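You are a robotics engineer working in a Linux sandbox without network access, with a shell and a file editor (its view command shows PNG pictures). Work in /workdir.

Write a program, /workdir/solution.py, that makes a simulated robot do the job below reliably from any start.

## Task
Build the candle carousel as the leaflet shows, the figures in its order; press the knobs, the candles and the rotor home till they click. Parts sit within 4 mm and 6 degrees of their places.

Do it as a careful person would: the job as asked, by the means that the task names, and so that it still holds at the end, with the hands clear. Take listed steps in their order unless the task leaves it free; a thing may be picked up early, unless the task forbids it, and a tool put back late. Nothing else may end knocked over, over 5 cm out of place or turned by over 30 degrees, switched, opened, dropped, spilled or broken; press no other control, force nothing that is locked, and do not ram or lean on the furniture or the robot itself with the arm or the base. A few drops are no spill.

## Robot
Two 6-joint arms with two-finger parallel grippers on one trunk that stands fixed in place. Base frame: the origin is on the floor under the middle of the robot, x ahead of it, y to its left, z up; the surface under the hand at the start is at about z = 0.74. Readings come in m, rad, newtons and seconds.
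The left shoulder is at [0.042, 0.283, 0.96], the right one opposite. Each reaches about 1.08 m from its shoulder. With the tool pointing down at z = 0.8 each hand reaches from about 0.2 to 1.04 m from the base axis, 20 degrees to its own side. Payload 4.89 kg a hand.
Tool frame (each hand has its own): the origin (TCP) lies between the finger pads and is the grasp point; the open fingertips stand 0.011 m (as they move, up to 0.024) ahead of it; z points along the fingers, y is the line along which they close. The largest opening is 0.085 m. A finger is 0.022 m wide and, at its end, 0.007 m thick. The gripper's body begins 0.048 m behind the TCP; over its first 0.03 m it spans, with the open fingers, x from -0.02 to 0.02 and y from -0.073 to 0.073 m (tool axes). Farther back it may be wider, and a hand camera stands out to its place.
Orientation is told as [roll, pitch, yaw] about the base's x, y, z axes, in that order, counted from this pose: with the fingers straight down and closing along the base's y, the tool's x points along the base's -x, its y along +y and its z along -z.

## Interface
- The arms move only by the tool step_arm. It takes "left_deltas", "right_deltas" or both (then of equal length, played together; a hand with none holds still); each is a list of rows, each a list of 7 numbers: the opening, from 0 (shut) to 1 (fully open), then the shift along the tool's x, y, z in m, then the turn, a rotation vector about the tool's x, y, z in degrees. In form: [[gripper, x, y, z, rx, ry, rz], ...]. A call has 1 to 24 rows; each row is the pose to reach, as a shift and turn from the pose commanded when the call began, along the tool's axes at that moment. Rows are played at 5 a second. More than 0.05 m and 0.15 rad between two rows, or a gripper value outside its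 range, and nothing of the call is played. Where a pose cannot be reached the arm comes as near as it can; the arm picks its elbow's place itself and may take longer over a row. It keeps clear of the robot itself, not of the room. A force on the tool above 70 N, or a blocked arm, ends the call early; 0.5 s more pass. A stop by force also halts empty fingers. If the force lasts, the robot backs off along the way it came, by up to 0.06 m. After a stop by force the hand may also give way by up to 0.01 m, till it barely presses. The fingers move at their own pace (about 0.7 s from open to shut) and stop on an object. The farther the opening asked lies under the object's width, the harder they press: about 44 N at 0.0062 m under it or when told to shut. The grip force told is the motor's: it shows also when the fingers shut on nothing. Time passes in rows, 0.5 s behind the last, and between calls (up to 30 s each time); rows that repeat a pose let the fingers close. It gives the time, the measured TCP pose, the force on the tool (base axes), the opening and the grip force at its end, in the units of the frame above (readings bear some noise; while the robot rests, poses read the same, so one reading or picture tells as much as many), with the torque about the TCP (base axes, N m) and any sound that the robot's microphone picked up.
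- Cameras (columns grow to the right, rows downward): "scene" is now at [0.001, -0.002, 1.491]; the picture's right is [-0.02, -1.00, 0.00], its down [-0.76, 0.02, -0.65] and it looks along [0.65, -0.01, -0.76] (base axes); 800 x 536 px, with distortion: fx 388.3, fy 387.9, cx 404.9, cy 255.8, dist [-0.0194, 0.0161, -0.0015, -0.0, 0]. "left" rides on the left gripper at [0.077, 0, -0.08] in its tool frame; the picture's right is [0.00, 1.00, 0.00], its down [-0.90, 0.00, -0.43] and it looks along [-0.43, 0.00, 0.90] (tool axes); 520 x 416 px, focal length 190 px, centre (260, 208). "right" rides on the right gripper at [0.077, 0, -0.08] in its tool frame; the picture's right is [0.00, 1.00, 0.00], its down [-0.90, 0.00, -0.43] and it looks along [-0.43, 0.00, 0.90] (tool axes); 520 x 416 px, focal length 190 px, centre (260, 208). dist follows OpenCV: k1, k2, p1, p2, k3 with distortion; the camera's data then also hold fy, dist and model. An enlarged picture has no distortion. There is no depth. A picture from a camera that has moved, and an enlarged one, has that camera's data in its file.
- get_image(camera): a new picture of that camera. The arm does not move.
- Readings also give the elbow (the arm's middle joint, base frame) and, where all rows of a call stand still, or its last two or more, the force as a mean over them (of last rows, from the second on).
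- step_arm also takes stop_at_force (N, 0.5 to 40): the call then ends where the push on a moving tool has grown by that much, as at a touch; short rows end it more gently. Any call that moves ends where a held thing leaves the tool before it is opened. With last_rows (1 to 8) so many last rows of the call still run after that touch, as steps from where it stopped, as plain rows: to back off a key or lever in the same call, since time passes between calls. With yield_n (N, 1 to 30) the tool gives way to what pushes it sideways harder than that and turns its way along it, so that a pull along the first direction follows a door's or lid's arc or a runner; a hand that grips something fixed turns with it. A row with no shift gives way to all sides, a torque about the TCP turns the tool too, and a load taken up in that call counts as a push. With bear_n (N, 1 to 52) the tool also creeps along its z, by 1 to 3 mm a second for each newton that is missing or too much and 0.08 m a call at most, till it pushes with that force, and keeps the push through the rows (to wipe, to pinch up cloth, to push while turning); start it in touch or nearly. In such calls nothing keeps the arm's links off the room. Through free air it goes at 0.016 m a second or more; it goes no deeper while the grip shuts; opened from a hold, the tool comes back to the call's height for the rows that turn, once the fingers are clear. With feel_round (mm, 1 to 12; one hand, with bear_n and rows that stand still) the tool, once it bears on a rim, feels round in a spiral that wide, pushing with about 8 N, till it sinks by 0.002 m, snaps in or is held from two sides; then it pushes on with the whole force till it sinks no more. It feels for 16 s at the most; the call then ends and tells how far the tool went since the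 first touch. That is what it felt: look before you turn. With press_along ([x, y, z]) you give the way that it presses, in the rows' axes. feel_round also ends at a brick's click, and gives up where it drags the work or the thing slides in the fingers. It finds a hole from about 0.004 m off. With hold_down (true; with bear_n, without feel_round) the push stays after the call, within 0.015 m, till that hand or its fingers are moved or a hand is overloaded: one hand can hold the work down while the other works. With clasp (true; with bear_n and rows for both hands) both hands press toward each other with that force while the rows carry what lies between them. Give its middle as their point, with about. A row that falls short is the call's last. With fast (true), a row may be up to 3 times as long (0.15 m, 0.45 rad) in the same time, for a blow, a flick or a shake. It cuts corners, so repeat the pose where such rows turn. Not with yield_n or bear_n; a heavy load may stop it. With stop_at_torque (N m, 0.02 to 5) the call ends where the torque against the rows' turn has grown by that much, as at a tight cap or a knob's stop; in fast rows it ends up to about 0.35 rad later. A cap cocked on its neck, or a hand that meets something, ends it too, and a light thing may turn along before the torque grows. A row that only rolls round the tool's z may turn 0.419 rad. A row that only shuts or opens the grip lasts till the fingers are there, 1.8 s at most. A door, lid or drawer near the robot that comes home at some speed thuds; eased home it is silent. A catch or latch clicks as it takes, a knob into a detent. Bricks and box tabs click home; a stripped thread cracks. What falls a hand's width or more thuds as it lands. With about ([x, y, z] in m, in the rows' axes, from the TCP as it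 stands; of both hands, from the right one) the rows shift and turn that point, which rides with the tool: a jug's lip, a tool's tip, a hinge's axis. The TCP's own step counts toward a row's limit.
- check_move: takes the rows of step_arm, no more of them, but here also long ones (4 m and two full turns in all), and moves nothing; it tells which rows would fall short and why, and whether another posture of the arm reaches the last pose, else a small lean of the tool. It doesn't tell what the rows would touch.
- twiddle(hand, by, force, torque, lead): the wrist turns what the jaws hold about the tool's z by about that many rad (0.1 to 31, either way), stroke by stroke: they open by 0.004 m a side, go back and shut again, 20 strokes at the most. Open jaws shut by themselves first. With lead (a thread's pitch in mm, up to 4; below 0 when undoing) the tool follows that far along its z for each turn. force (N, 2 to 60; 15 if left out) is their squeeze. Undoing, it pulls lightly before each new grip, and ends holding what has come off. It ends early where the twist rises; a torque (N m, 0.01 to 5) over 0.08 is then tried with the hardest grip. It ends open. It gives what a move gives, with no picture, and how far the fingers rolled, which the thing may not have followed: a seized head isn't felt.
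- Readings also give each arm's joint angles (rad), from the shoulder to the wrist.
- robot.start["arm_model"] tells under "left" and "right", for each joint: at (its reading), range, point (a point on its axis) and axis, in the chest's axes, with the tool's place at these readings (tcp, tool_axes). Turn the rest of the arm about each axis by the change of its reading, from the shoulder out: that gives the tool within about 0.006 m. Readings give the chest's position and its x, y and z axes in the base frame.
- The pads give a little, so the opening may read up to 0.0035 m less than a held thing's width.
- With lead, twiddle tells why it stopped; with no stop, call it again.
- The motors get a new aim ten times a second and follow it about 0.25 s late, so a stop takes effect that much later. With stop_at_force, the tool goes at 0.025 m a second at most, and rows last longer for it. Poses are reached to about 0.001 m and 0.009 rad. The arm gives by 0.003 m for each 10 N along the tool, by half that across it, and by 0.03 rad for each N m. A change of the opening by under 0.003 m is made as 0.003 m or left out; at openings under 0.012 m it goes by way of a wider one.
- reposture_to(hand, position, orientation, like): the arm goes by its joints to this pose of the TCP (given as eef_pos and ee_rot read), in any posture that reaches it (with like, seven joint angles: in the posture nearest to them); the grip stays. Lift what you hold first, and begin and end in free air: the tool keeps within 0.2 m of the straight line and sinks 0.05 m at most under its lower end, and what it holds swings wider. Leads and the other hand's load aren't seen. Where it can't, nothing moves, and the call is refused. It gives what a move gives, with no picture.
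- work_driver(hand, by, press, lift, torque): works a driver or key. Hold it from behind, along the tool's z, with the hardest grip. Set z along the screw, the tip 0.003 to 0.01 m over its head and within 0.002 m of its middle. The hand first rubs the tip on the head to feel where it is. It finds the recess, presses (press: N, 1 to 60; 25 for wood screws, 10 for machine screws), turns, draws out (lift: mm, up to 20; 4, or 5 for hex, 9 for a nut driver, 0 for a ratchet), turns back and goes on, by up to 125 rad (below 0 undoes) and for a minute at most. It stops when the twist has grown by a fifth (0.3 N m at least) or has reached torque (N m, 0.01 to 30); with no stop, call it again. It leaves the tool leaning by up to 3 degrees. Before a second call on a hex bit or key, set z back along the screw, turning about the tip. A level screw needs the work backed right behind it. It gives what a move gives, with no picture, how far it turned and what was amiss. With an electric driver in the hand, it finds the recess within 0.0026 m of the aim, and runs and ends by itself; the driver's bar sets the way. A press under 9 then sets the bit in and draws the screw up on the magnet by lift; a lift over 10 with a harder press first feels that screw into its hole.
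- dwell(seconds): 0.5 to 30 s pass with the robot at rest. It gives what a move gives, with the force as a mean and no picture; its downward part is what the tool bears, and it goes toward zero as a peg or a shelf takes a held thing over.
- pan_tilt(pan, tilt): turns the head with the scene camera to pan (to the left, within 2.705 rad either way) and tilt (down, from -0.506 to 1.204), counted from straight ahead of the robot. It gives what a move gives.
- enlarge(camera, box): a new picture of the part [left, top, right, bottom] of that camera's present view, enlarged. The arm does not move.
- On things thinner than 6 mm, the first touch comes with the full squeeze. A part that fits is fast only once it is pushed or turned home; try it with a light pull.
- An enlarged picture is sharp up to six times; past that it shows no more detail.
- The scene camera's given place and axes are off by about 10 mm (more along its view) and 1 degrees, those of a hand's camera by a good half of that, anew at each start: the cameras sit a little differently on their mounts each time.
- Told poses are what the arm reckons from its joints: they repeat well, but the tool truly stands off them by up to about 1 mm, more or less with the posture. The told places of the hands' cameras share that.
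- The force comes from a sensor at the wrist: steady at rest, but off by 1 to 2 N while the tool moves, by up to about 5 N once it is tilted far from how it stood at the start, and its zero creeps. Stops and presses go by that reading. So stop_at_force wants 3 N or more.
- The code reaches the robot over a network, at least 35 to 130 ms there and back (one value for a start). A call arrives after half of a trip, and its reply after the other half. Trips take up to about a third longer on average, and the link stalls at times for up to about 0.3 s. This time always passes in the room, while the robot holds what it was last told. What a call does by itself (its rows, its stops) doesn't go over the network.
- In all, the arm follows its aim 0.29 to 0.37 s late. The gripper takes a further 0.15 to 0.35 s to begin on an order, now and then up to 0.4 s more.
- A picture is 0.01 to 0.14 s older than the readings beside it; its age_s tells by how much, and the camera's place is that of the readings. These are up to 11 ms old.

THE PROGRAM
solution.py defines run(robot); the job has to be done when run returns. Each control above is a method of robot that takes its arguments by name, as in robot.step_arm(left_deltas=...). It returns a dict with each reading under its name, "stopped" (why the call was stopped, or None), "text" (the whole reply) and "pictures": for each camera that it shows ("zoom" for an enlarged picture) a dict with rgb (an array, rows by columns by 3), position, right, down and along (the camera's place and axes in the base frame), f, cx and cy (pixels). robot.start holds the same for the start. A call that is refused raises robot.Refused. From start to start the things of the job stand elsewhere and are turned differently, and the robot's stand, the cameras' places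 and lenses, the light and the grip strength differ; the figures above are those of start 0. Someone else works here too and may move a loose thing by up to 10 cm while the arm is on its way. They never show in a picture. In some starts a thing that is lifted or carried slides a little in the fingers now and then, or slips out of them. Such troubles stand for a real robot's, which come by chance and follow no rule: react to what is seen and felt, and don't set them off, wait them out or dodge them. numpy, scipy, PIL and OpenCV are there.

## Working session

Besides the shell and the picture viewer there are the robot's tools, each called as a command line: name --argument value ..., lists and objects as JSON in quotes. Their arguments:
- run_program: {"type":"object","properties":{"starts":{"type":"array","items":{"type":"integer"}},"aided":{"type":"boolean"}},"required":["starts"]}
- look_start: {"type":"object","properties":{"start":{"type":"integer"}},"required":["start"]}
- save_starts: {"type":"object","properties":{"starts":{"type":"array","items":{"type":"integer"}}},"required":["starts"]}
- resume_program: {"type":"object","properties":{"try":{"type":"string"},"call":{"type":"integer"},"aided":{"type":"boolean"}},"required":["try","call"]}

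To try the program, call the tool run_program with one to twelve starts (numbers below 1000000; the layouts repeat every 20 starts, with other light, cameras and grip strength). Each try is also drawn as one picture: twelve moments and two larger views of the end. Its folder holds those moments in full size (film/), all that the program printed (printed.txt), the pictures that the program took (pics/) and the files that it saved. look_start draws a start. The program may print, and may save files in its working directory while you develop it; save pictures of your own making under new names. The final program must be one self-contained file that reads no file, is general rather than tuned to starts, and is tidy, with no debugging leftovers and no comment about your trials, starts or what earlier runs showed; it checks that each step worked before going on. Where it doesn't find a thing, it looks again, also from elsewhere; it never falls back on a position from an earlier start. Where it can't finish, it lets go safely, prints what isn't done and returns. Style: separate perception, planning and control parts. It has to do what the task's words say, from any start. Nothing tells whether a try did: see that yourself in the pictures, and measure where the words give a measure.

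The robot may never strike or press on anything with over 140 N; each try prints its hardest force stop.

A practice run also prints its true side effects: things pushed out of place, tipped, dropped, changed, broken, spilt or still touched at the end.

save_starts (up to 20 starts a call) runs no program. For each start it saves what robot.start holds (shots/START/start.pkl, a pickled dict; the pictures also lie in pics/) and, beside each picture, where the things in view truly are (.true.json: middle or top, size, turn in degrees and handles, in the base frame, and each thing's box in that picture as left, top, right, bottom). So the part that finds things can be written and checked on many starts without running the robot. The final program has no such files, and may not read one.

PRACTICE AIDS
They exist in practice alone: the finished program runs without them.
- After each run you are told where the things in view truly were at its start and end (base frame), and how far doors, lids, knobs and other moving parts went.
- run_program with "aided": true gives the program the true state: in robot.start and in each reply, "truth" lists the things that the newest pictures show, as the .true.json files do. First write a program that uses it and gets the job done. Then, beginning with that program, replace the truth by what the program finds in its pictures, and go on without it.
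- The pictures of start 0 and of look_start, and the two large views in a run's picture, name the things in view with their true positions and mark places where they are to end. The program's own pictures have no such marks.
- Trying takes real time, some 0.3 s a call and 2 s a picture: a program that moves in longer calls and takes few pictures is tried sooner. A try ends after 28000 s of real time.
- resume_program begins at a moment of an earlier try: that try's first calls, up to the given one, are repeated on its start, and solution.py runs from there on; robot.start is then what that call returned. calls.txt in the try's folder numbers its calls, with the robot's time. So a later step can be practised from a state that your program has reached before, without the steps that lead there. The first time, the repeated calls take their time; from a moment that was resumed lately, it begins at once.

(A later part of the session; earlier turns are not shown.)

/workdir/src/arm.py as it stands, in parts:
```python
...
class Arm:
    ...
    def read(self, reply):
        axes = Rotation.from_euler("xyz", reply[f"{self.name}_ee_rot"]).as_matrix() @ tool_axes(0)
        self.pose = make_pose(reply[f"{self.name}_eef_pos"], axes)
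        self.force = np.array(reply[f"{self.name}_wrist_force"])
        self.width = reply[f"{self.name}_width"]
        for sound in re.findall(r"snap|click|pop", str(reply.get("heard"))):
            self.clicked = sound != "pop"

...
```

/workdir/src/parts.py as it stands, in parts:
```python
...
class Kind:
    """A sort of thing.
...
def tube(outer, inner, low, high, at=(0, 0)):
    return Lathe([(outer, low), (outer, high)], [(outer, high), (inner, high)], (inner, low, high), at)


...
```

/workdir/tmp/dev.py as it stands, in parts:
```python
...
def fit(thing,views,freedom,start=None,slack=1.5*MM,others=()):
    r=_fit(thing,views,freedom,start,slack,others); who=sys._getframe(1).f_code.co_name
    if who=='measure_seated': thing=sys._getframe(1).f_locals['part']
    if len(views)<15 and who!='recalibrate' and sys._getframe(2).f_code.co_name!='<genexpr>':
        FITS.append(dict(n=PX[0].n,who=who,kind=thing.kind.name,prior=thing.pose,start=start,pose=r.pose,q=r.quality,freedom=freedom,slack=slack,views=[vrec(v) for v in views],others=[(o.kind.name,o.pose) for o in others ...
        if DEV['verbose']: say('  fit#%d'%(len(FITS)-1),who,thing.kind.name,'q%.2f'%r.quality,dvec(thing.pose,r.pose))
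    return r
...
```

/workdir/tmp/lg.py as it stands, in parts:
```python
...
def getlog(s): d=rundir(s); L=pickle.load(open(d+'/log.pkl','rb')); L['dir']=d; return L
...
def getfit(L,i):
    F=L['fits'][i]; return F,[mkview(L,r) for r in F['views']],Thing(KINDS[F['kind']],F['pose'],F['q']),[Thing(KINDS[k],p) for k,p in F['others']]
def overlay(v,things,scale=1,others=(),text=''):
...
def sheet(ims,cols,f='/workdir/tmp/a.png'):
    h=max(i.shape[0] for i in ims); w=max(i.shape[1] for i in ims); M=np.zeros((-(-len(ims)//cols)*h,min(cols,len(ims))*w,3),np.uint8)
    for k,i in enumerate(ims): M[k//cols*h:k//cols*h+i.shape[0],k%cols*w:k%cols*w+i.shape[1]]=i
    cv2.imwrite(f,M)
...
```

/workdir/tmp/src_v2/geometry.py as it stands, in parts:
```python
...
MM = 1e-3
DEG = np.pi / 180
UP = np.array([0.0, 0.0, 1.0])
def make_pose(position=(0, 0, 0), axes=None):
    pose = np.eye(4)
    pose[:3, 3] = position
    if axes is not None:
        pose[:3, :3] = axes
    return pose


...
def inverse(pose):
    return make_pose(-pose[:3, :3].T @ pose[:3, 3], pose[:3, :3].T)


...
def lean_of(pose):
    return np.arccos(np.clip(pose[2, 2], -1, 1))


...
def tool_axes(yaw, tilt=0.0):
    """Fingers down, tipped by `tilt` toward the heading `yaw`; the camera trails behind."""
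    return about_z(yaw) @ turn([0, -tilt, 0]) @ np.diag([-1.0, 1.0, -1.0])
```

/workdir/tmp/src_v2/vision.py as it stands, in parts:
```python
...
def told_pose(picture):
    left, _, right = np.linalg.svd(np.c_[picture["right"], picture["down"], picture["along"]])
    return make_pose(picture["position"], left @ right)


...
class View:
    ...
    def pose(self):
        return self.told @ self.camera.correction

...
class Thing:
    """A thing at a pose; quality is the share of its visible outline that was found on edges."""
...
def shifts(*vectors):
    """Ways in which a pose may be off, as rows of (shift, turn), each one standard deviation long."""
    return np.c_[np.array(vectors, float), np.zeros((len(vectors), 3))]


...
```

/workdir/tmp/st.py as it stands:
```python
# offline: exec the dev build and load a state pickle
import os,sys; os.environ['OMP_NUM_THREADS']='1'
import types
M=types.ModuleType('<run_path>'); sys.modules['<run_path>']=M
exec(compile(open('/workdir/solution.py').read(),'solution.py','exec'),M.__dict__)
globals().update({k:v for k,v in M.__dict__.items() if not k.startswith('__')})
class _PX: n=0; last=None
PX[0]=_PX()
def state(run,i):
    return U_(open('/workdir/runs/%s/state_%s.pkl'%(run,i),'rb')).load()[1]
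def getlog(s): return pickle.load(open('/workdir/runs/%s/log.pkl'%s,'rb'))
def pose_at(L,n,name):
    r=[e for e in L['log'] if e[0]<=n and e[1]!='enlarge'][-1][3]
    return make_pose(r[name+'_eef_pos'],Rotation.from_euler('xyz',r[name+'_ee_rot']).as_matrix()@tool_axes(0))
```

View /workdir/tmp/b.png

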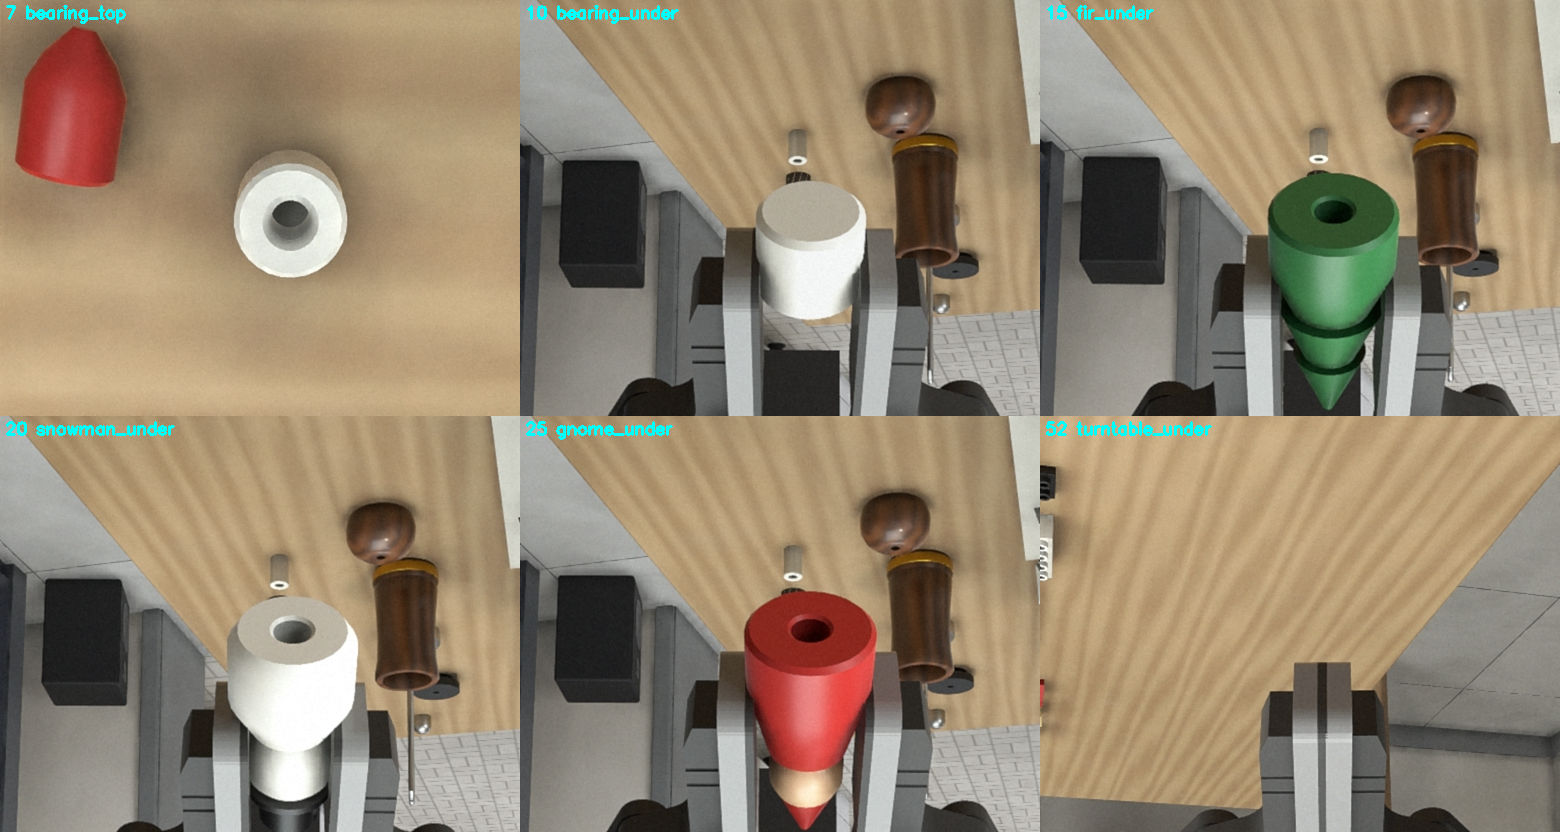

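View /workdir/tmp/a.png

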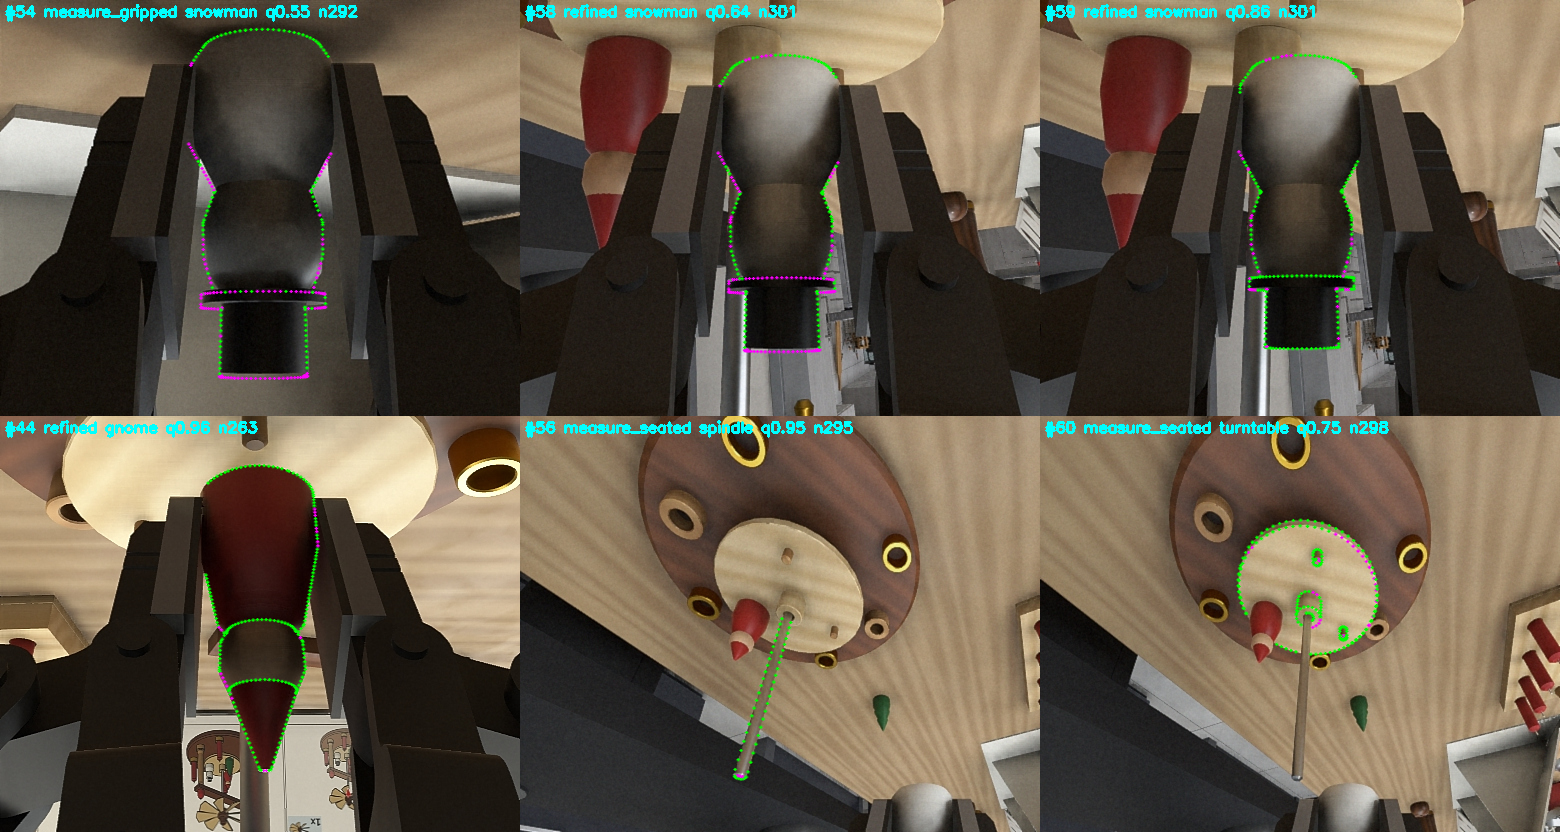

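```bash
cd /workdir; for s in 20 21 23; do echo == $s; awk '/STEP 0/,/STEP 1 /' runs/022_start$s/full.txt | grep -E "sink|play|built|plan|gripped|refined" | cut -c1-120; done; cat tmp/q4.py; python tmp/q4.py 022_start26 697 728
```

```text
== 20
[59]  plan bearing left pick -105/-0/0 place -104/-0/-0 cost 0.2 
[68]   fit#6 measure_gripped bearing q0.89 [ 0.5 -0.  -0.  -0.  -0.1  0. ]
[77]   fit#8 refined bearing q0.92 [ 0. -0. -0. -0. -0. -0.]
[77]   fit#9 refined bearing q0.93 [-0.  -0.3 -0.4  0.  -0.  -0. ]
[81]   sink False F [-0.2  0.5  3.6] part [ 0.5  0.3 23.9]
[87]   sink False F [-0.7  0.3  5.2] part [-0.5 -0.2 24.6]
[91]   sink False F [-0.5  0.3  1.6] part [ 0.3 -1.4 24.6]
[98]   sink False F [-0.9  0.6  5. ] part [-0.5  1.9 24.8]
[105]   sink False F [-0.8 -0.3  4.4] part [-1.  -0.2 24.7]
[112]   sink False F [-0.5  1.3  2.9] part [ 2.2 -0.7 23.7]
[116]   sink False F [ 0.3 -0.3  0.7] part [ 0.7  1.7 24.7]
[120]   sink False F [-0.4  0.9  2.5] part [-1.3  0.5 24.6]
[125]   sink False F [0.5 0.6 2.5] part [ 1.2 -0.2 23.6]
[129]   sink False F [-0.9 -0.1  2.1] part [-1.  -1.3 24.8]
[135]   sink True F [-0.4 -0.4  0.3] part [ 1.6  0.4 20.8]
[136]   play 1 6 True F [-0.6 -0.6  0.4] w19.6 err [-0.1 -0.6 -0.7] part [ 1.6  0.4 20.7]
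[137]   play 7 6 False F [ 0.4 -1.4  0.9] w19.6 err [ 0.1 -0.3 -0. ] part [ 1.8  0.7 18.7]
[146]  built bearing [0.2 0.5 0. ] lean 0.2
== 21
[57]  plan bearing left pick 105/-15/0 place 107/-15/-0 cost 3.0 
[67]   fit#6 measure_gripped bearing q0.80 [ 0.5  0.9 -0.   0.1 -0.2 -0. ]
[76]   fit#8 refined bearing q0.88 [ 0.2 -0.  -0.   0.  -0.1 -0. ]
[76]   fit#9 refined bearing q0.86 [-0.   0.3 -1.7 -2.  -0.7 -0. ]
[80]   sink False F [ 0.4 -0.5  2.9] part [-0.1 -0.3 23.7]
[87]   sink False F [2.4 0.2 3.1] part [ 0.7 -0.  23.5]
[92]   sink False F [0.4 0.1 1.9] part [ 0.2  0.1 23.8]
[99]   sink False F [-0.4  0.2  4.2] part [-0.9  0.8 24.4]
[106]   sink False F [0.4 0.9 2.8] part [ 0.1 -0.8 23.3]
[111]   sink False F [ 0.7 -0.4  3.3] part [ 0.5  1.4 24.2]
[116]   sink False F [1.5 0.1 2.7] part [-1.2 -0.5 24.3]
[123]   sink False F [ 1.  -1.9  3.1] part [ 1.8 -0.9 23.3]
[130]   sink False F [-0.1 -1.   2.3] part [-0.1 -2.1 24. ]
[137]   sink False F [ 0.1 -0.3  4.3] part [ 1.7  1.1 24.3]
[143]   sink False F [ 0.9 -1.1  2.5] part [-2.1  0.4 24.4]
[149]   sink False F [0.6 0.3 2. ] part [-1.3  2.4 24.1]
[157]   sink True F [ 1.5 -0.8  0.3] part [ 0.9 -1.5 22. ]
[158]   play 1 6 True F [ 2.3 -3.  -0.1] w18.5 err [-0.4  0.3  1.3] part [ 1.3 -1.5 22.7]
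[159]   play 7 6 True F [ 0.6 -3.6  5.9] w18.5 err [-0.3  0.3  3.9] part [ 1.2 -1.6 18.3]
[168]  built bearing [ 0.3 -0.5  0. ] lean 0.1
== 23
[59]  plan bearing left pick -45/-0/0 place -52/0/-0 cost 0.2 
[68]   fit#6 measure_gripped bearing q0.96 [-0.2 -0.  -0.  -0.1  0.  -0. ]
[97]   fit#11 refined bearing q0.95 [-0.  0. -0. -0.  0.  0.]
[97]   fit#12 refined bearing q0.95 [-0.2 -0.4 -0.5 -0.1  0.   0. ]
[101]   sink False F [-2.5  0.6  4.3] part [-0.2  0.6 24.4]
[105]   sink False F [-0.7  0.2  1.6] part [-0.4 -0.7 25.3]
[109]   sink False F [-1.4  0.5  1.7] part [ 0.6 -0.5 24.9]
[114]   sink False F [-1.5 -1.2  4. ] part [ 0.2  1.2 23.7]
[120]   sink False F [-0.3  0.5  2.9] part [-1.4  0.5 25.1]
[125]   sink False F [-2.3 -0.5  3.6] part [ 0.8  1.  24.1]
[129]   sink False F [-0.7 -0.7  1.9] part [ 2.  -0.  24.9]
[135]   sink False F [-0.8  0.1  1.9] part [-0.1 -2.5 25. ]
[139]   sink False F [-0.8  1.1  2.9] part [-1.8 -1.1 25. ]
[143]   sink False F [-0.9  0.2  3.2] part [ 0.9 -1.1 24.8]
[148]   sink False F [-1.1  1.6  4.2] part [-1.   1.8 24.2]
[152]   sink False F [-1.   1.1  2.3] part [-1.  -0.  24.8]
[160]   sink True F [-0.2 -3.2  1.1] part [ 0.9  1.2 21.8]
[161]   play 1 6 True F [ 0.  -3.1  0.9] w18.7 err [ 0.5 -0.7  0.3] part [ 0.9  1.2 21.7]
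[162]   play 7 6 False F [-0.2 -0.3  0.9] w18.7 err [ 0.4 -0.9  0. ] part [ 0.8  1.4 19.2]
[171]  built bearing [ 0.7 -0.2  0. ] lean 0.3
exec(open('/workdir/tmp/st.py').read())
np.set_printoptions(precision=2)
L=getlog(sys.argv[1]); lo,hi=int(sys.argv[2]),int(sys.argv[3])
for n,name,kw,r in L['log']:
    if lo<=n<=hi and name=='step_arm':
        h=[k for k in kw if k.endswith('deltas')][0].split('_')[0]; T=pose_at(L,n,h)
        print(n,np.round(T[:3,3]*1000,1),kw.get('stop_at_force',' '),'S' if r['stopped'] else ' ','F',np.array(r[h+'_wrist_force']),'Mtool',np.array(r[h+'_moment'])@T[:3,:3],r[h+'_grip_force'])
697 [547.5 -30.7 846.9]     F [0.4 0.3 0.5] Mtool [ 0.02 -0.07  0.01] 38.6
699 [548.  -30.7 833.7] 4   F [0.7 0.3 0.2] Mtool [ 0.06 -0.09  0.02] 38.5
700 [546.9 -30.6 833.8]     F [0.7 0.3 0.2] Mtool [ 0.06 -0.08  0.01] 39.1
701 [546.8 -30.8 832.6]     F [0.9 0.5 0.2] Mtool [ 0.07 -0.13  0.02] 39.2
702 [547.1 -30.6 831.2]     F [1.1 0.3 1.9] Mtool [ 0.03 -0.11  0.  ] 39.0
703 [547.1 -30.6 834.1]     F [1.1 0.9 0.3] Mtool [ 0.09 -0.18  0.03] 38.9
704 [547.1 -29.5 834.1] 4   F [0.9 0.3 0.1] Mtool [ 0.08 -0.1   0.03] 39.2
705 [548.1 -29.7 834. ]     F [ 0.9  0.1 -0.5] Mtool [ 0.09 -0.12  0.02] 38.7
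706 [548.1 -29.7 834. ]     F [ 0.8  0.  -0.5] Mtool [ 0.08 -0.09  0.02] 39.1
707 [548.1 -29.7 831.9]     F [1.2 0.8 0. ] Mtool [ 0.07 -0.17  0.02] 38.8
708 [548.2 -29.6 831.8]     F [0.7 0.3 2.6] Mtool [ 0.05 -0.13  0.01] 39.0
709 [548.1 -29.6 834.9]     F [ 0.4  0.7 -0.3] Mtool [-0.01 -0.14  0.02] 38.3
710 [547.1 -29.6 834.5] 4   F [0.6 1.  0.1] Mtool [ 0.02 -0.17  0.03] 39.1
711 [545.9 -29.6 833.7]     F [0.7 0.8 0.3] Mtool [ 0.03 -0.14  0.  ] 39.0
712 [546.1 -29.7 833.8]     F [0.9 0.9 0.1] Mtool [ 0.05 -0.19  0.01] 38.7
713 [546.3 -29.4 832.8]     F [1.1 0.9 0.2] Mtool [ 0.06 -0.18  0.02] 38.5
714 [546.5 -29.7 831.9]     F [0.1 0.1 3.5] Mtool [ 0.06 -0.18  0.02] 39.0
715 [546.4 -29.5 835.2]     F [0.8 0.7 0.5] Mtool [ 0.03 -0.15  0.02] 38.3
716 [548.5 -30.8 833.9] 4   F [0.5 0.5 0.1] Mtool [ 0.01 -0.13  0.02] 39.0
717 [548.4 -30.8 832.7]     F [ 0.2  0.9 -0.5] Mtool [-0.06 -0.15  0.02] 38.7
718 [548.4 -30.8 831. ]     F [0.5 0.7 0.4] Mtool [ 0.01 -0.16  0.02] 39.2
719 [548.4 -30.8 831. ]     F [0.2 0.2 2.7] Mtool [ 0.03 -0.17  0.02] 38.5
720 [548.5 -30.9 835.1]     F [ 0.5  0.9 -0.1] Mtool [-0.02 -0.17  0.04] 38.8
721 [547.4 -31.7 833.9] 4   F [0.8 0.4 0. ] Mtool [ 0.04 -0.12  0.03] 38.2
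722 [546.3 -31.5 834.1]     F [1.  1.  0.1] Mtool [ 0.05 -0.19  0.03] 38.7
723 [547.2 -31.7 834.2]     F [0.8 0.9 0.1] Mtool [ 0.01 -0.17  0.04] 38.9
724 [547.  -31.6 832.4]     F [0.8 1.  0.2] Mtool [ 0.02 -0.15  0.04] 38.8
725 [547.  -31.5 831.3]     F [ 0.9  0.7 -0.2] Mtool [ 0.05 -0.16  0.05] 38.8
726 [547.2 -31.5 829.4]     F [1.7 0.9 0. ] Mtool [ 0.01 -0.1   0.04] 38.7
727 [547.4 -31.4 828.2]     F [ 1.4  0.4 -0.2] Mtool [ 0.09 -0.13  0.03] 38.8
728 [547.4 -31.6 822.2] 6   F [0.6 0.7 0.3] Mtool [-0.04 -0.09  0.02] 39.1
```

```bash
cd /workdir; for s in 20 21 23 26; do echo == $s; awk '/STEP 0/,/STEP 1 /' runs/022_start$s/full.txt | grep -E "fit#" | cut -c1-120; grep cal runs/022_start$s/full.txt | head -3; done; python tmp/lg.py 022_start20 6 8 7:0 5 10:0 11:1
```

```text
== 20
[63]   fit#2 sharpen bearing q0.95 [-0.1  0.6  0.8  0.   0.   0. ]
[63]   fit#3 measure_resting bearing q0.96 [ 0.  0.  0.  0.  0. -0.]
[66]   fit#4 take bearing q0.96 [-0.2 -0.3 -0.6  0.   0.   0. ]
[66]   fit#5 take bearing q0.96 [-0.  -0.  -0.2  0.   0.   0. ]
[68]   fit#6 measure_gripped bearing q0.89 [ 0.5 -0.  -0.  -0.  -0.1  0. ]
[75]   fit#7 sharpen base q0.96 [-0.  -0.   0.1 -0.   0.  -0. ]
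[77]   fit#8 refined bearing q0.92 [ 0. -0. -0. -0. -0. -0.]
[77]   fit#9 refined bearing q0.93 [-0.  -0.3 -0.4  0.  -0.  -0. ]
[146]   fit#10 sharpen base q0.96 [ 0.1  0.  -0.2  0.  -0.   0. ]
[146]   fit#11 measure_seated bearing q0.95 [-1.7 -0.2 -0.3  0.  -0.  -0. ]
[45]   cal 5 q0.96 [ 1.4 -1.4  0.8  0.  -0.   0. ] [-2.6 -2.1 -1.7  0.2 -0.3 -0.1]
[59]   cal 5 q0.97 [-1.9  1.7 -1.1  0.   0.   0.2] [ 2.1 -0.7  5.2 -0.5 -0.3 -0. ]
== 21
[62]   fit#2 sharpen bearing q0.96 [ 0.  -1.   0.4  0.   0.   0. ]
[62]   fit#3 measure_resting bearing q0.97 [ 0. -0.  0.  0.  0.  0.]
[65]   fit#4 take bearing q0.99 [-0.1  0.1  0.   0.   0.   0. ]
[65]   fit#5 take bearing q0.97 [-0.1  0.  -0.   0.   0.   0. ]
[67]   fit#6 measure_gripped bearing q0.80 [ 0.5  0.9 -0.   0.1 -0.2 -0. ]
[74]   fit#7 sharpen base q0.95 [ 0.1  0.2 -0.1 -0.  -0.   0. ]
[76]   fit#8 refined bearing q0.88 [ 0.2 -0.  -0.   0.  -0.1 -0. ]
[76]   fit#9 refined bearing q0.86 [-0.   0.3 -1.7 -2.  -0.7 -0. ]
[168]   fit#10 sharpen base q0.95 [-0.2 -0.3 -0.  -0.  -0.   0. ]
[168]   fit#11 measure_seated bearing q0.97 [-0.1 -2.1 -0.7  0.   0.  -0. ]
[43]   cal 4 q0.96 [-0.4  0.5 -0.5 -0.   0.   0.1] [-0.2 -2.8  9.8 -0.2 -0.   0.3]
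[57]   cal 5 q0.97 [ 0.8 -1.4  0.1 -0.  -0.   0. ] [-7.1  4.1 -4.   0.7  0.1 -0.5]
== 23
[63]   fit#2 sharpen bearing q0.95 [0.3 0.6 0.5 0.  0.  0. ]
[63]   fit#3 measure_resting bearing q0.96 [-0.  0.  0. -0. -0. -0.]
[66]   fit#4 take bearing q0.94 [ 0.2 -0.2 -0.6  0.   0.   0. ]
[66]   fit#5 take bearing q0.94 [ 0.  -0.  -0.2  0.   0.   0. ]
[68]   fit#6 measure_gripped bearing q0.96 [-0.2 -0.  -0.  -0.1  0.  -0. ]
[75]   fit#7 sharpen base q0.06 [ 0.1  0.9  0.1  0.   0.  -0.1]
[89]   fit#8 sharpen base q0.07 [-0.5  0.4  0.9 -0.   0.  -0.1]
[89]   fit#9 sharpen base q0.92 [-0.3  0.2 -0.3  0.   0.  -0.4]
[95]   fit#10 sharpen base q0.96 [-0.1  0.3 -0.1  0.   0.  -0. ]
[97]   fit#11 refined bearing q0.95 [-0.  0. -0. -0.  0.  0.]
[97]   fit#12 refined bearing q0.95 [-0.2 -0.4 -0.5 -0.1  0.   0. ]
[171]   fit#13 sharpen base q0.95 [-0.1 -0.6 -0.   0.   0.   0. ]
[171]   fit#14 measure_seated bearing q0.86 [ 1.5  0.  -0.3  0.  -0.  -0. ]
[45]   cal 5 q0.94 [-2.2 -0.  -0.1 -0.   0.   0.4] [ 1.7  1.6 -7.   0.4  0.4  0.2]
[59]   cal 5 q0.97 [ 2.8  0.5 -0.1 -0.  -0.  -0.6] [-2.  -5.4 -2.9  0.3 -0.3 -0.2]
== 26
[61]   fit#2 sharpen bearing q0.95 [ 0.6 -0.4  0.4  0.   0.   0. ]
[61]   fit#3 measure_resting bearing q0.96 [-0. -0. -0.  0. -0.  0.]
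[64]   fit#4 take bearing q0.94 [-0.1  0.1 -0.3  0.   0.   0. ]
[64]   fit#5 take bearing q0.94 [ 0.   0.  -0.3  0.   0.   0. ]
[66]   fit#6 measure_gripped bearing q0.70 [ 0.  -0.5  0.  -0.1 -0.  -0. ]
[73]   fit#7 sharpen base q0.95 [-0.1  0.2 -0.1 -0.   0.  -0. ]
[75]   fit#8 refined bearing q0.74 [ 0.  -0.2  0.  -0.1 -0.   0. ]
[75]   fit#9 refined bearing q0.74 [ 0.2 -0.2 -0.1 -0.1 -0.3 -0. ]
[92]   fit#10 sharpen base q0.95 [-0.   0.  -0.1 -0.  -0.   0. ]
[92]   fit#11 measure_seated bearing q0.94 [ 0.1  0.   0.5  0.   0.  -0. ]
[45]   cal 5 q0.95 [ 0.2  1.  -0.3 -0.  -0.  -0.4] [-1.9  2.9  3.5 -0.2 -0.2  0.4]
[57]   cal 4 q0.94 [-0.9 -1.4 -0.2  0.  -0.   0.3] [ 1.5  0.2 15.5  0.1  0.1 -0.1]
```

View /workdir/tmp/a.png

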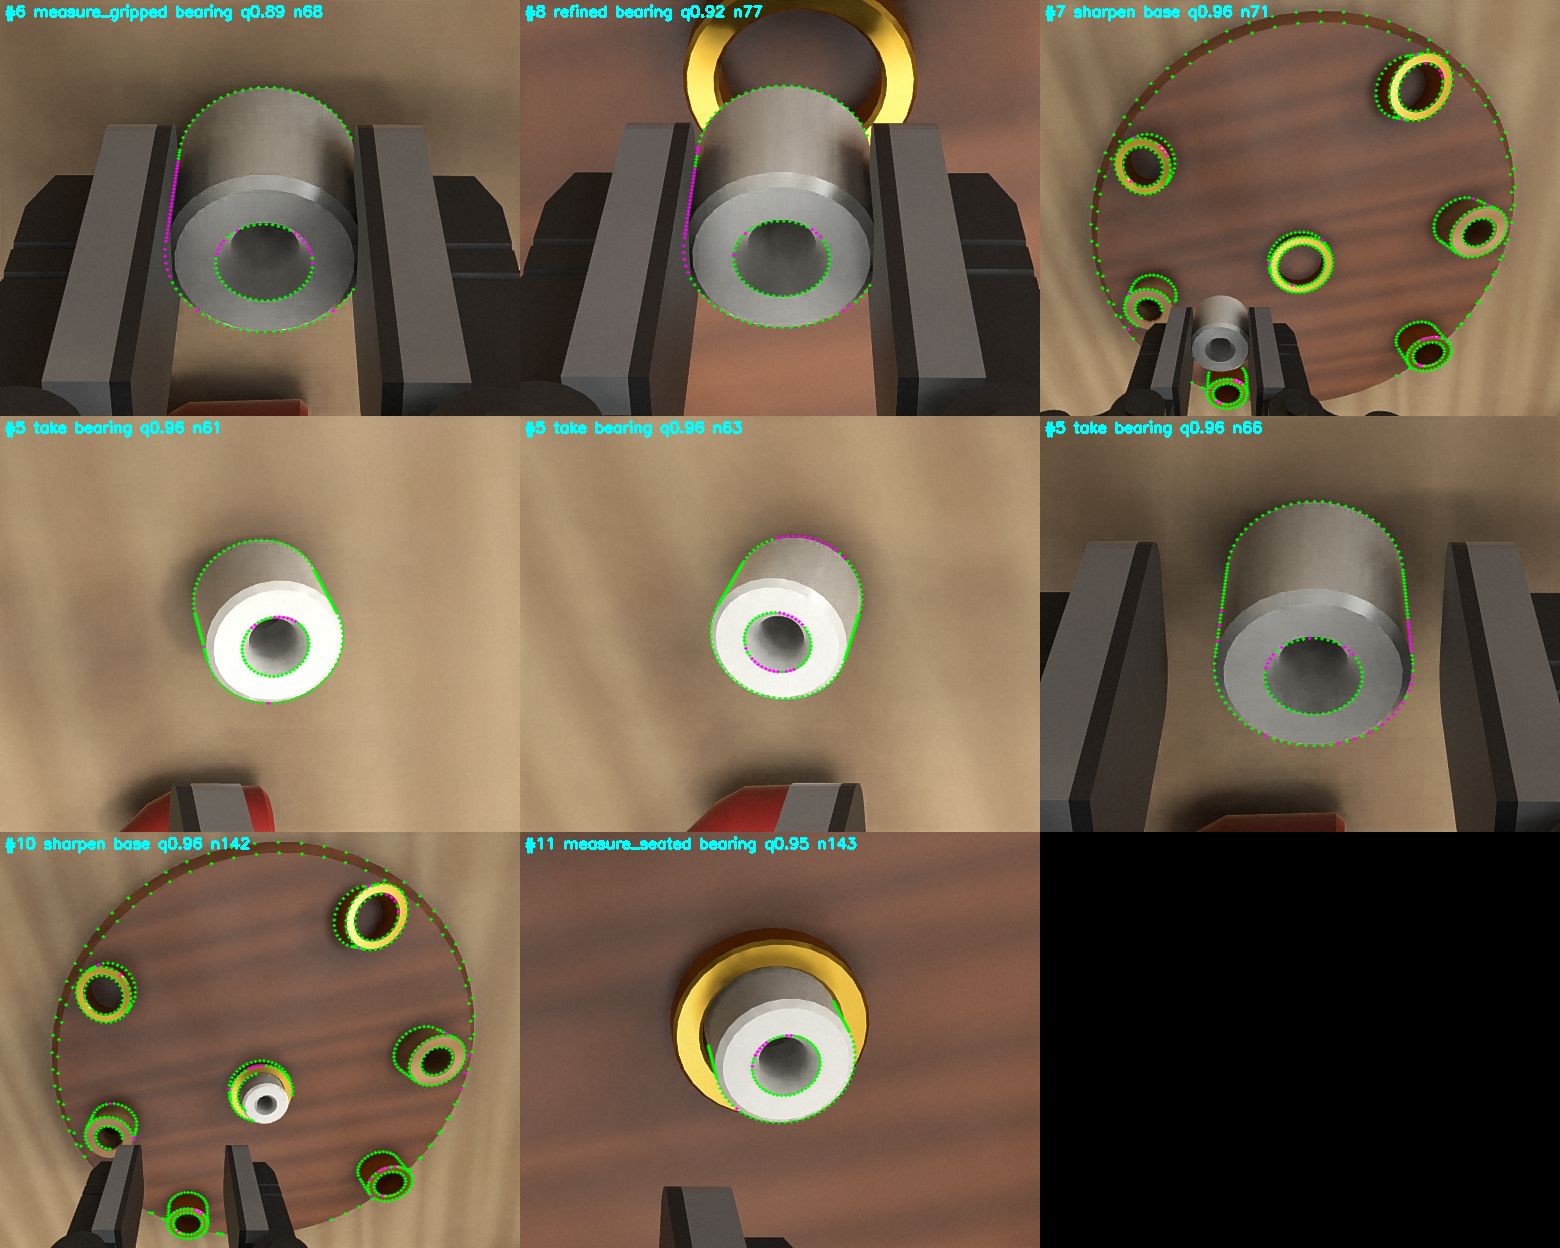

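```bash
cd /workdir; cat > tmp/h2.py <<'E'
exec(open('/workdir/tmp/lg.py').read().split("if __name__")[0])
RING=Kind('ring',[tube(14.45,10.95,18.4,24.5)],[])
ims=[]
for run,i,j in (('022_start20',8,7),('022_start21',8,7),('022_start23',11,10),('022_start26',8,7)):
    L=getlog(run); F,V,t,o=getfit(L,i); base=L['fits'][j]['pose']; v=V[0]
    x,y,z=v.tool[:3,:3].T; x=np.cross(y,-UP)
    ring=Thing(RING,base); r2=fit(ring,[v],shifts(x*3*MM,y*3*MM),slack=3*MM,others=[t])
    d=(t.pose[:3,3]-base[:3,3])*1000; e=(r2.pose[:3,3]-base[:3,3])*1000
    print(run,'part-base tool xy',np.array([d@x,d@y]),'ring shift',np.array([e@x,e@y]),'q',r2.quality,'part in tool',(inverse(v.tool)@t.pose)[:3,3]*1000, 'cam in tool',(inverse(v.tool)@v.pose)[:3,3]*1000, 'lean',lean_of(t.pose)/DEG)
    n=v.n
    for e in L['log']:
        if n-2<=e[0]<=n+4 and e[1]=='step_arm':
            r=e[3]; print('   ',e[0],np.array(r['left_eef_pos'])*1000,np.array(r['left_ee_rot'])/DEG)
    print('    told tool',v.tool[:3,3]*1000, 'base',base[:3,3]*1000)
    ims.append(overlay(v,[t,ring],1.5,[],run))
sheet(ims,2)
E
python tmp/h2.py
```

```text
022_start20 part-base tool xy [-0.34 -1.65] ring shift [-0.11  0.26] q 0.9108789590457955 part in tool [ 0.09  0.53 32.34] cam in tool [ 76.01   2.6  -75.05] lean 0.22190343867077955
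    76 [594.1  50.1 811. ] [  -0.29    0.11 -104.74]
    78 [594.1  50.  798.9] [  -0.29    0.11 -104.74]
    79 [593.9  49.7 797.1] [  -0.29    0.11 -104.74]
    80 [594.1  50.  796.2] [  -0.29    0.11 -104.74]
    81 [594.6  50.1 795.7] [  -0.17    0.11 -104.74]
    told tool [592.79  49.83 811.07] base [594.57  49.87 739.45]
022_start21 part-base tool xy [1.02 0.56] ring shift [ 0.06 -0.51] q 0.7813609209838347 part in tool [-8.01 -0.91 32.83] cam in tool [ 74.84  -7.79 -85.16] lean 0.12008210465395744
    75 [423.2  51.1 812.9] [  0.4   15.01 107.49]
    77 [423.2  50.8 800.1] [  0.4   15.01 107.49]
    78 [423.   50.9 798.9] [  0.4   15.01 107.49]
    79 [423.1  51.1 797.3] [  0.52  14.9  107.49]
    80 [423.2  51.2 797. ] [  0.4   15.01 107.49]
    told tool [422.92  50.03 812.8 ] base [423.82  50.55 739.48]
022_start23 part-base tool xy [0.65 0.49] ring shift [-0.35 -0.26] q 0.8510848662114628 part in tool [ 0.27 -0.2  32.32] cam in tool [ 82.36  -2.21 -80.1 ] lean 0.20853671968516074
    96 [656.   31.1 810.5] [  -0.11   -0.11 -110.7 ]
    98 [656.5  30.8 798. ] [  -0.23   -0.11 -110.81]
    99 [656.6  31.  797. ] [  -0.11   -0.11 -110.81]
    100 [656.4  30.8 796.3] [  -0.11   -0.11 -110.7 ]
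    101 [656.   30.7 795.9] [  -0.23   -0.11 -110.81]
    told tool [657.21  31.43 810.6 ] base [656.32  31.3  739.19]
022_start26 part-base tool xy [ 0.02 -0.26] ring shift [-0.04 -0.01] q 0.8991740020002794 part in tool [ 0.22 -0.67 32.75] cam in tool [ 70.42   0.5  -65.64] lean 0.23869796344631505
    74 [494.2 -97.6 811.5] [ 0.   -0.4   0.97]
    76 [494.5 -97.6 799.4] [ 0.   -0.4   0.97]
    77 [494.4 -96.6 799.4] [ 0.   -0.4   0.97]
    78 [494.4 -96.8 797.8] [ 0.   -0.4   0.97]
    79 [494.4 -96.6 796.2] [ 0.   -0.4   0.97]
    told tool [494.26 -97.23 811.67] base [494.26 -97.62 739.56]
```

View /workdir/tmp/a.png

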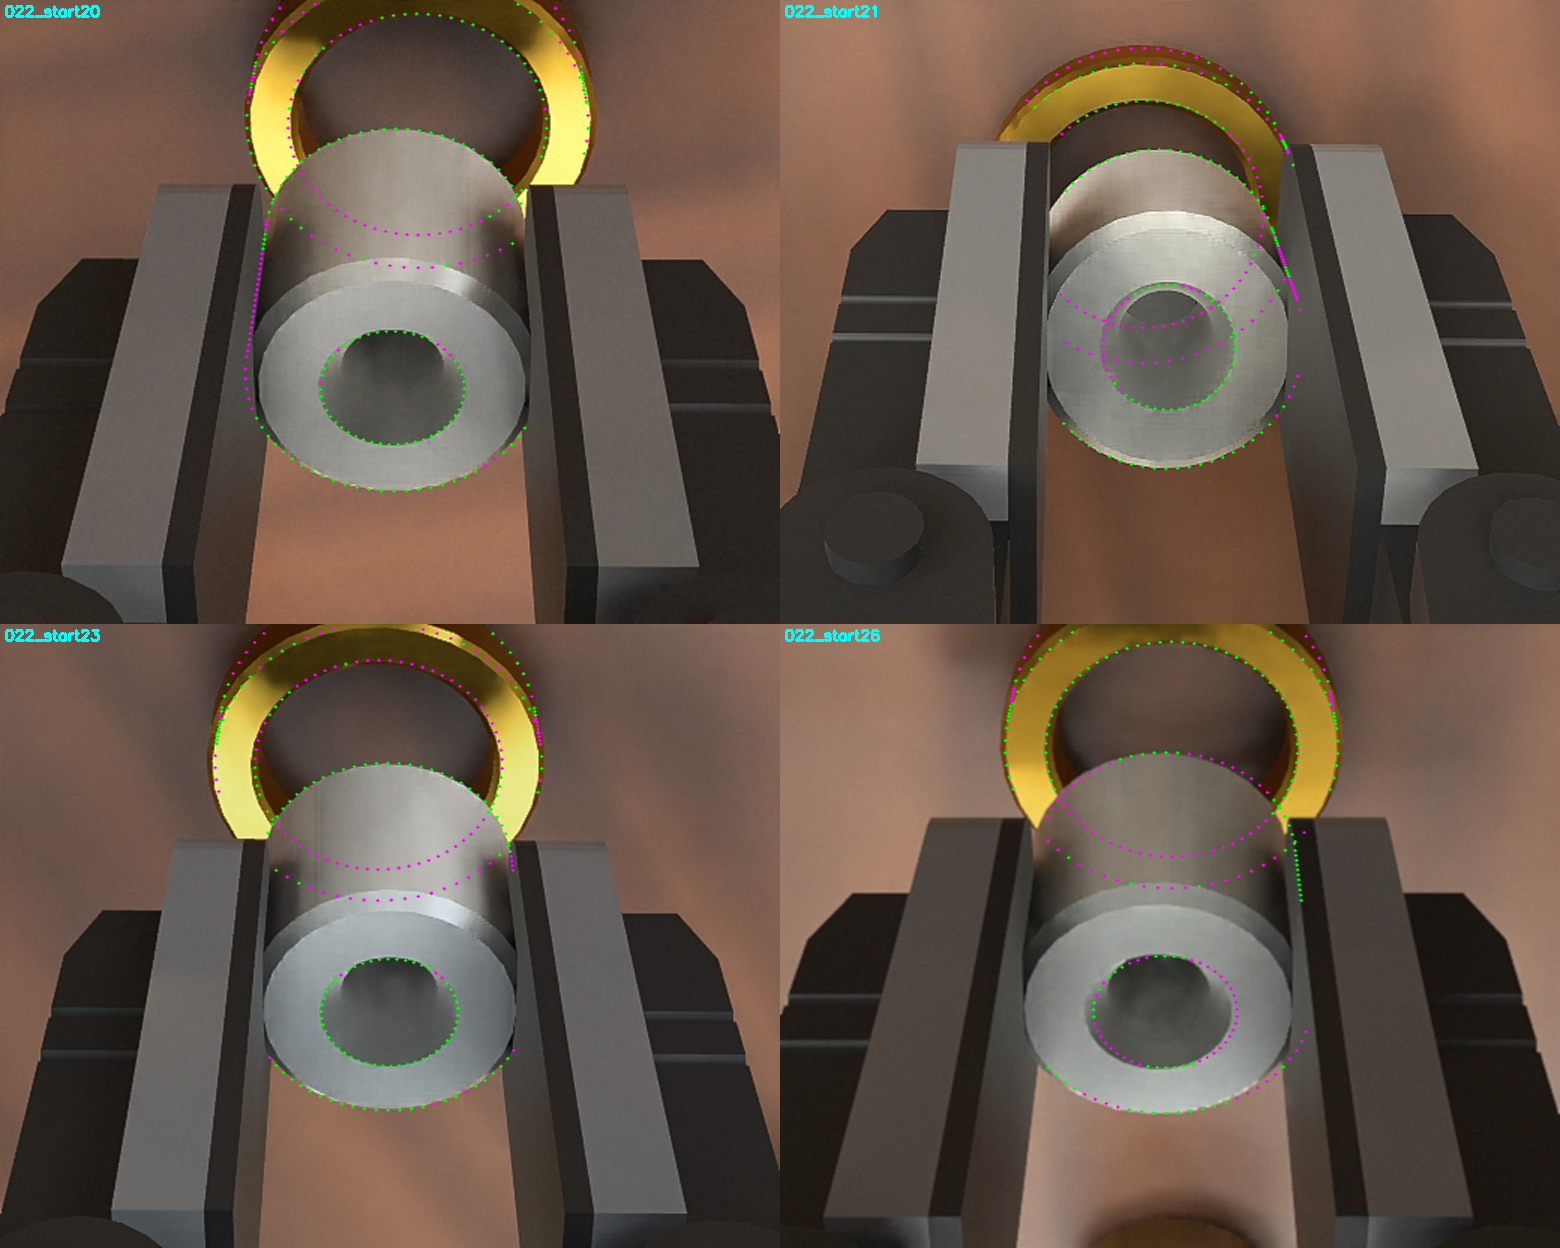

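```bash
cd /workdir; cat > tmp/h3.py <<'E'
exec(open('/workdir/tmp/lg.py').read().split("if __name__")[0])
L=getlog(sys.argv[1]); last=None; k=0
e=[e for e in L['log'] if e[1]=='enlarge'][0]; print(e[3].keys(), e[3]['pictures']['zoom'])
for n,name,kw,r in L['log']:
    if name!='enlarge': last=r; lk=kw; continue
    h=kw['camera']
    if h!=sys.argv[2] or n>int(sys.argv[3]): continue
    T=make_pose(last[h+'_eef_pos'],Rotation.from_euler('xyz',last[h+'_ee_rot']).as_matrix()@tool_axes(0))
    C=told_pose(r['pictures']['zoom']); m=inverse(T)@C
    print(n,'tcp',T[:3,3]*1000,'yaw %.0f'%(last[h+'_ee_rot'][2]/DEG),'cam in tool',m[:3,3]*1000)
E
python tmp/h3.py 022_start20 left 180
```

```text
dict_keys(['stopped', 'text', '1.81 times; it has an f, cx and cy of its own', 'pictures']) {'position': array([0.4 , 0.39, 1.23]), 'right': array([0.34, 0.94, 0.  ]), 'down': array([ 0.85, -0.31,  0.43]), 'along': array([ 0.4 , -0.14, -0.9 ]), 'f': 344.2, 'cx': 434.5, 'cy': 376.2, 'age_s': 0.084, 'n': 4}
4 tcp [ 469.9  360.5 1149.6] yaw -20 cam in tool [ 77.67   0.26 -80.  ]
5 tcp [ 469.9  360.5 1149.6] yaw -20 cam in tool [ 77.64   0.17 -80.1 ]
7 tcp [ 759.9  359.8 1149.9] yaw 5 cam in tool [ 77.8    0.7  -80.09]
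8 tcp [ 759.9  359.8 1149.9] yaw 5 cam in tool [ 77.73   0.79 -79.87]
10 tcp [ 798.9   80.2 1150. ] yaw 30 cam in tool [ 77.32   0.45 -80.17]
11 tcp [ 798.9   80.2 1150. ] yaw 30 cam in tool [ 77.36   0.36 -80.18]
13 tcp [ 620.3  149.6 1150.3] yaw 75 cam in tool [ 76.69   0.67 -79.9 ]
14 tcp [ 620.3  149.6 1150.3] yaw 75 cam in tool [ 76.74   0.87 -80.1 ]
16 tcp [ 499.6   50.6 1150.1] yaw 15 cam in tool [ 77.52   0.65 -80.  ]
17 tcp [ 499.6   50.6 1150.1] yaw 15 cam in tool [ 77.49   0.74 -80.  ]
51 tcp [598.2  50.9 884.7] yaw 60 cam in tool [ 76.77   0.78 -79.76]
53 tcp [648.8  47.7 846.4] yaw -0 cam in tool [ 77.5    0.34 -79.8 ]
55 tcp [539.4  48.1 912.1] yaw 0 cam in tool [ 77.73   0.23 -80.4 ]
57 tcp [613.4  16.8 854.4] yaw -60 cam in tool [ 77.52  -0.24 -79.69]
59 tcp [594.5  45.4 885.4] yaw -120 cam in tool [ 76.98  -1.03 -80.15]
61 tcp [400.8 -25.8 831.3] yaw -105 cam in tool [ 77.3   -0.63 -79.8 ]
63 tcp [468.1 -44.4 831.4] yaw -105 cam in tool [ 77.1   -0.81 -79.8 ]
66 tcp [433.9 -34.5 772.3] yaw -105 cam in tool [ 77.27  -0.81 -79.6 ]
68 tcp [433.8 -34.5 772.4] yaw -105 cam in tool [ 77.27  -0.65 -79.7 ]
71 tcp [560.   58.5 836.4] yaw -105 cam in tool [ 77.15  -0.83 -79.6 ]
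72 tcp [560.   58.5 836.4] yaw -105 cam in tool [ 77.15  -0.83 -79.6 ]
74 tcp [628.1  40.9 835.8] yaw -104 cam in tool [ 77.45  -0.95 -79.84]
75 tcp [628.1  40.9 835.8] yaw -104 cam in tool [ 77.45  -0.95 -79.84]
77 tcp [594.1  50.1 811. ] yaw -105 cam in tool [ 77.02  -0.66 -80.04]
142 tcp [562.2  59.3 845.4] yaw -105 cam in tool [ 77.16  -0.9  -79.84]
143 tcp [562.2  59.3 845.4] yaw -105 cam in tool [ 77.16  -0.9  -79.84]
145 tcp [629.1  42.7 845.7] yaw -105 cam in tool [ 77.22  -0.71 -79.74]
146 tcp [629.1  42.7 845.7] yaw -105 cam in tool [ 77.27  -0.52 -79.54]
148 tcp [ 684.8 -237.   960.3] yaw -69 cam in tool [ 77.48  -0.28 -80.1 ]
150 tcp [ 750.1 -212.   959.4] yaw -69 cam in tool [ 77.28  -0.61 -80.26]
153 tcp [ 750.2 -211.5  901.5] yaw -69 cam in tool [ 77.5   -0.28 -80.01]
155 tcp [ 750.1 -211.5  901.6] yaw -69 cam in tool [ 77.56  -0.15 -80.02]
158 tcp [560.6  42.9 972.1] yaw -74 cam in tool [ 77.62  -0.51 -80.23]
159 tcp [560.6  42.9 972.1] yaw -74 cam in tool [ 77.62  -0.51 -80.23]
161 tcp [627.8  61.2 972.2] yaw -74 cam in tool [ 77.55  -0.34 -80.  ]
162 tcp [627.8  61.2 972.2] yaw -74 cam in tool [ 77.58  -0.34 -79.91]
164 tcp [594.4  51.7 946.9] yaw -74 cam in tool [ 77.52  -0.59 -80.13]
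```

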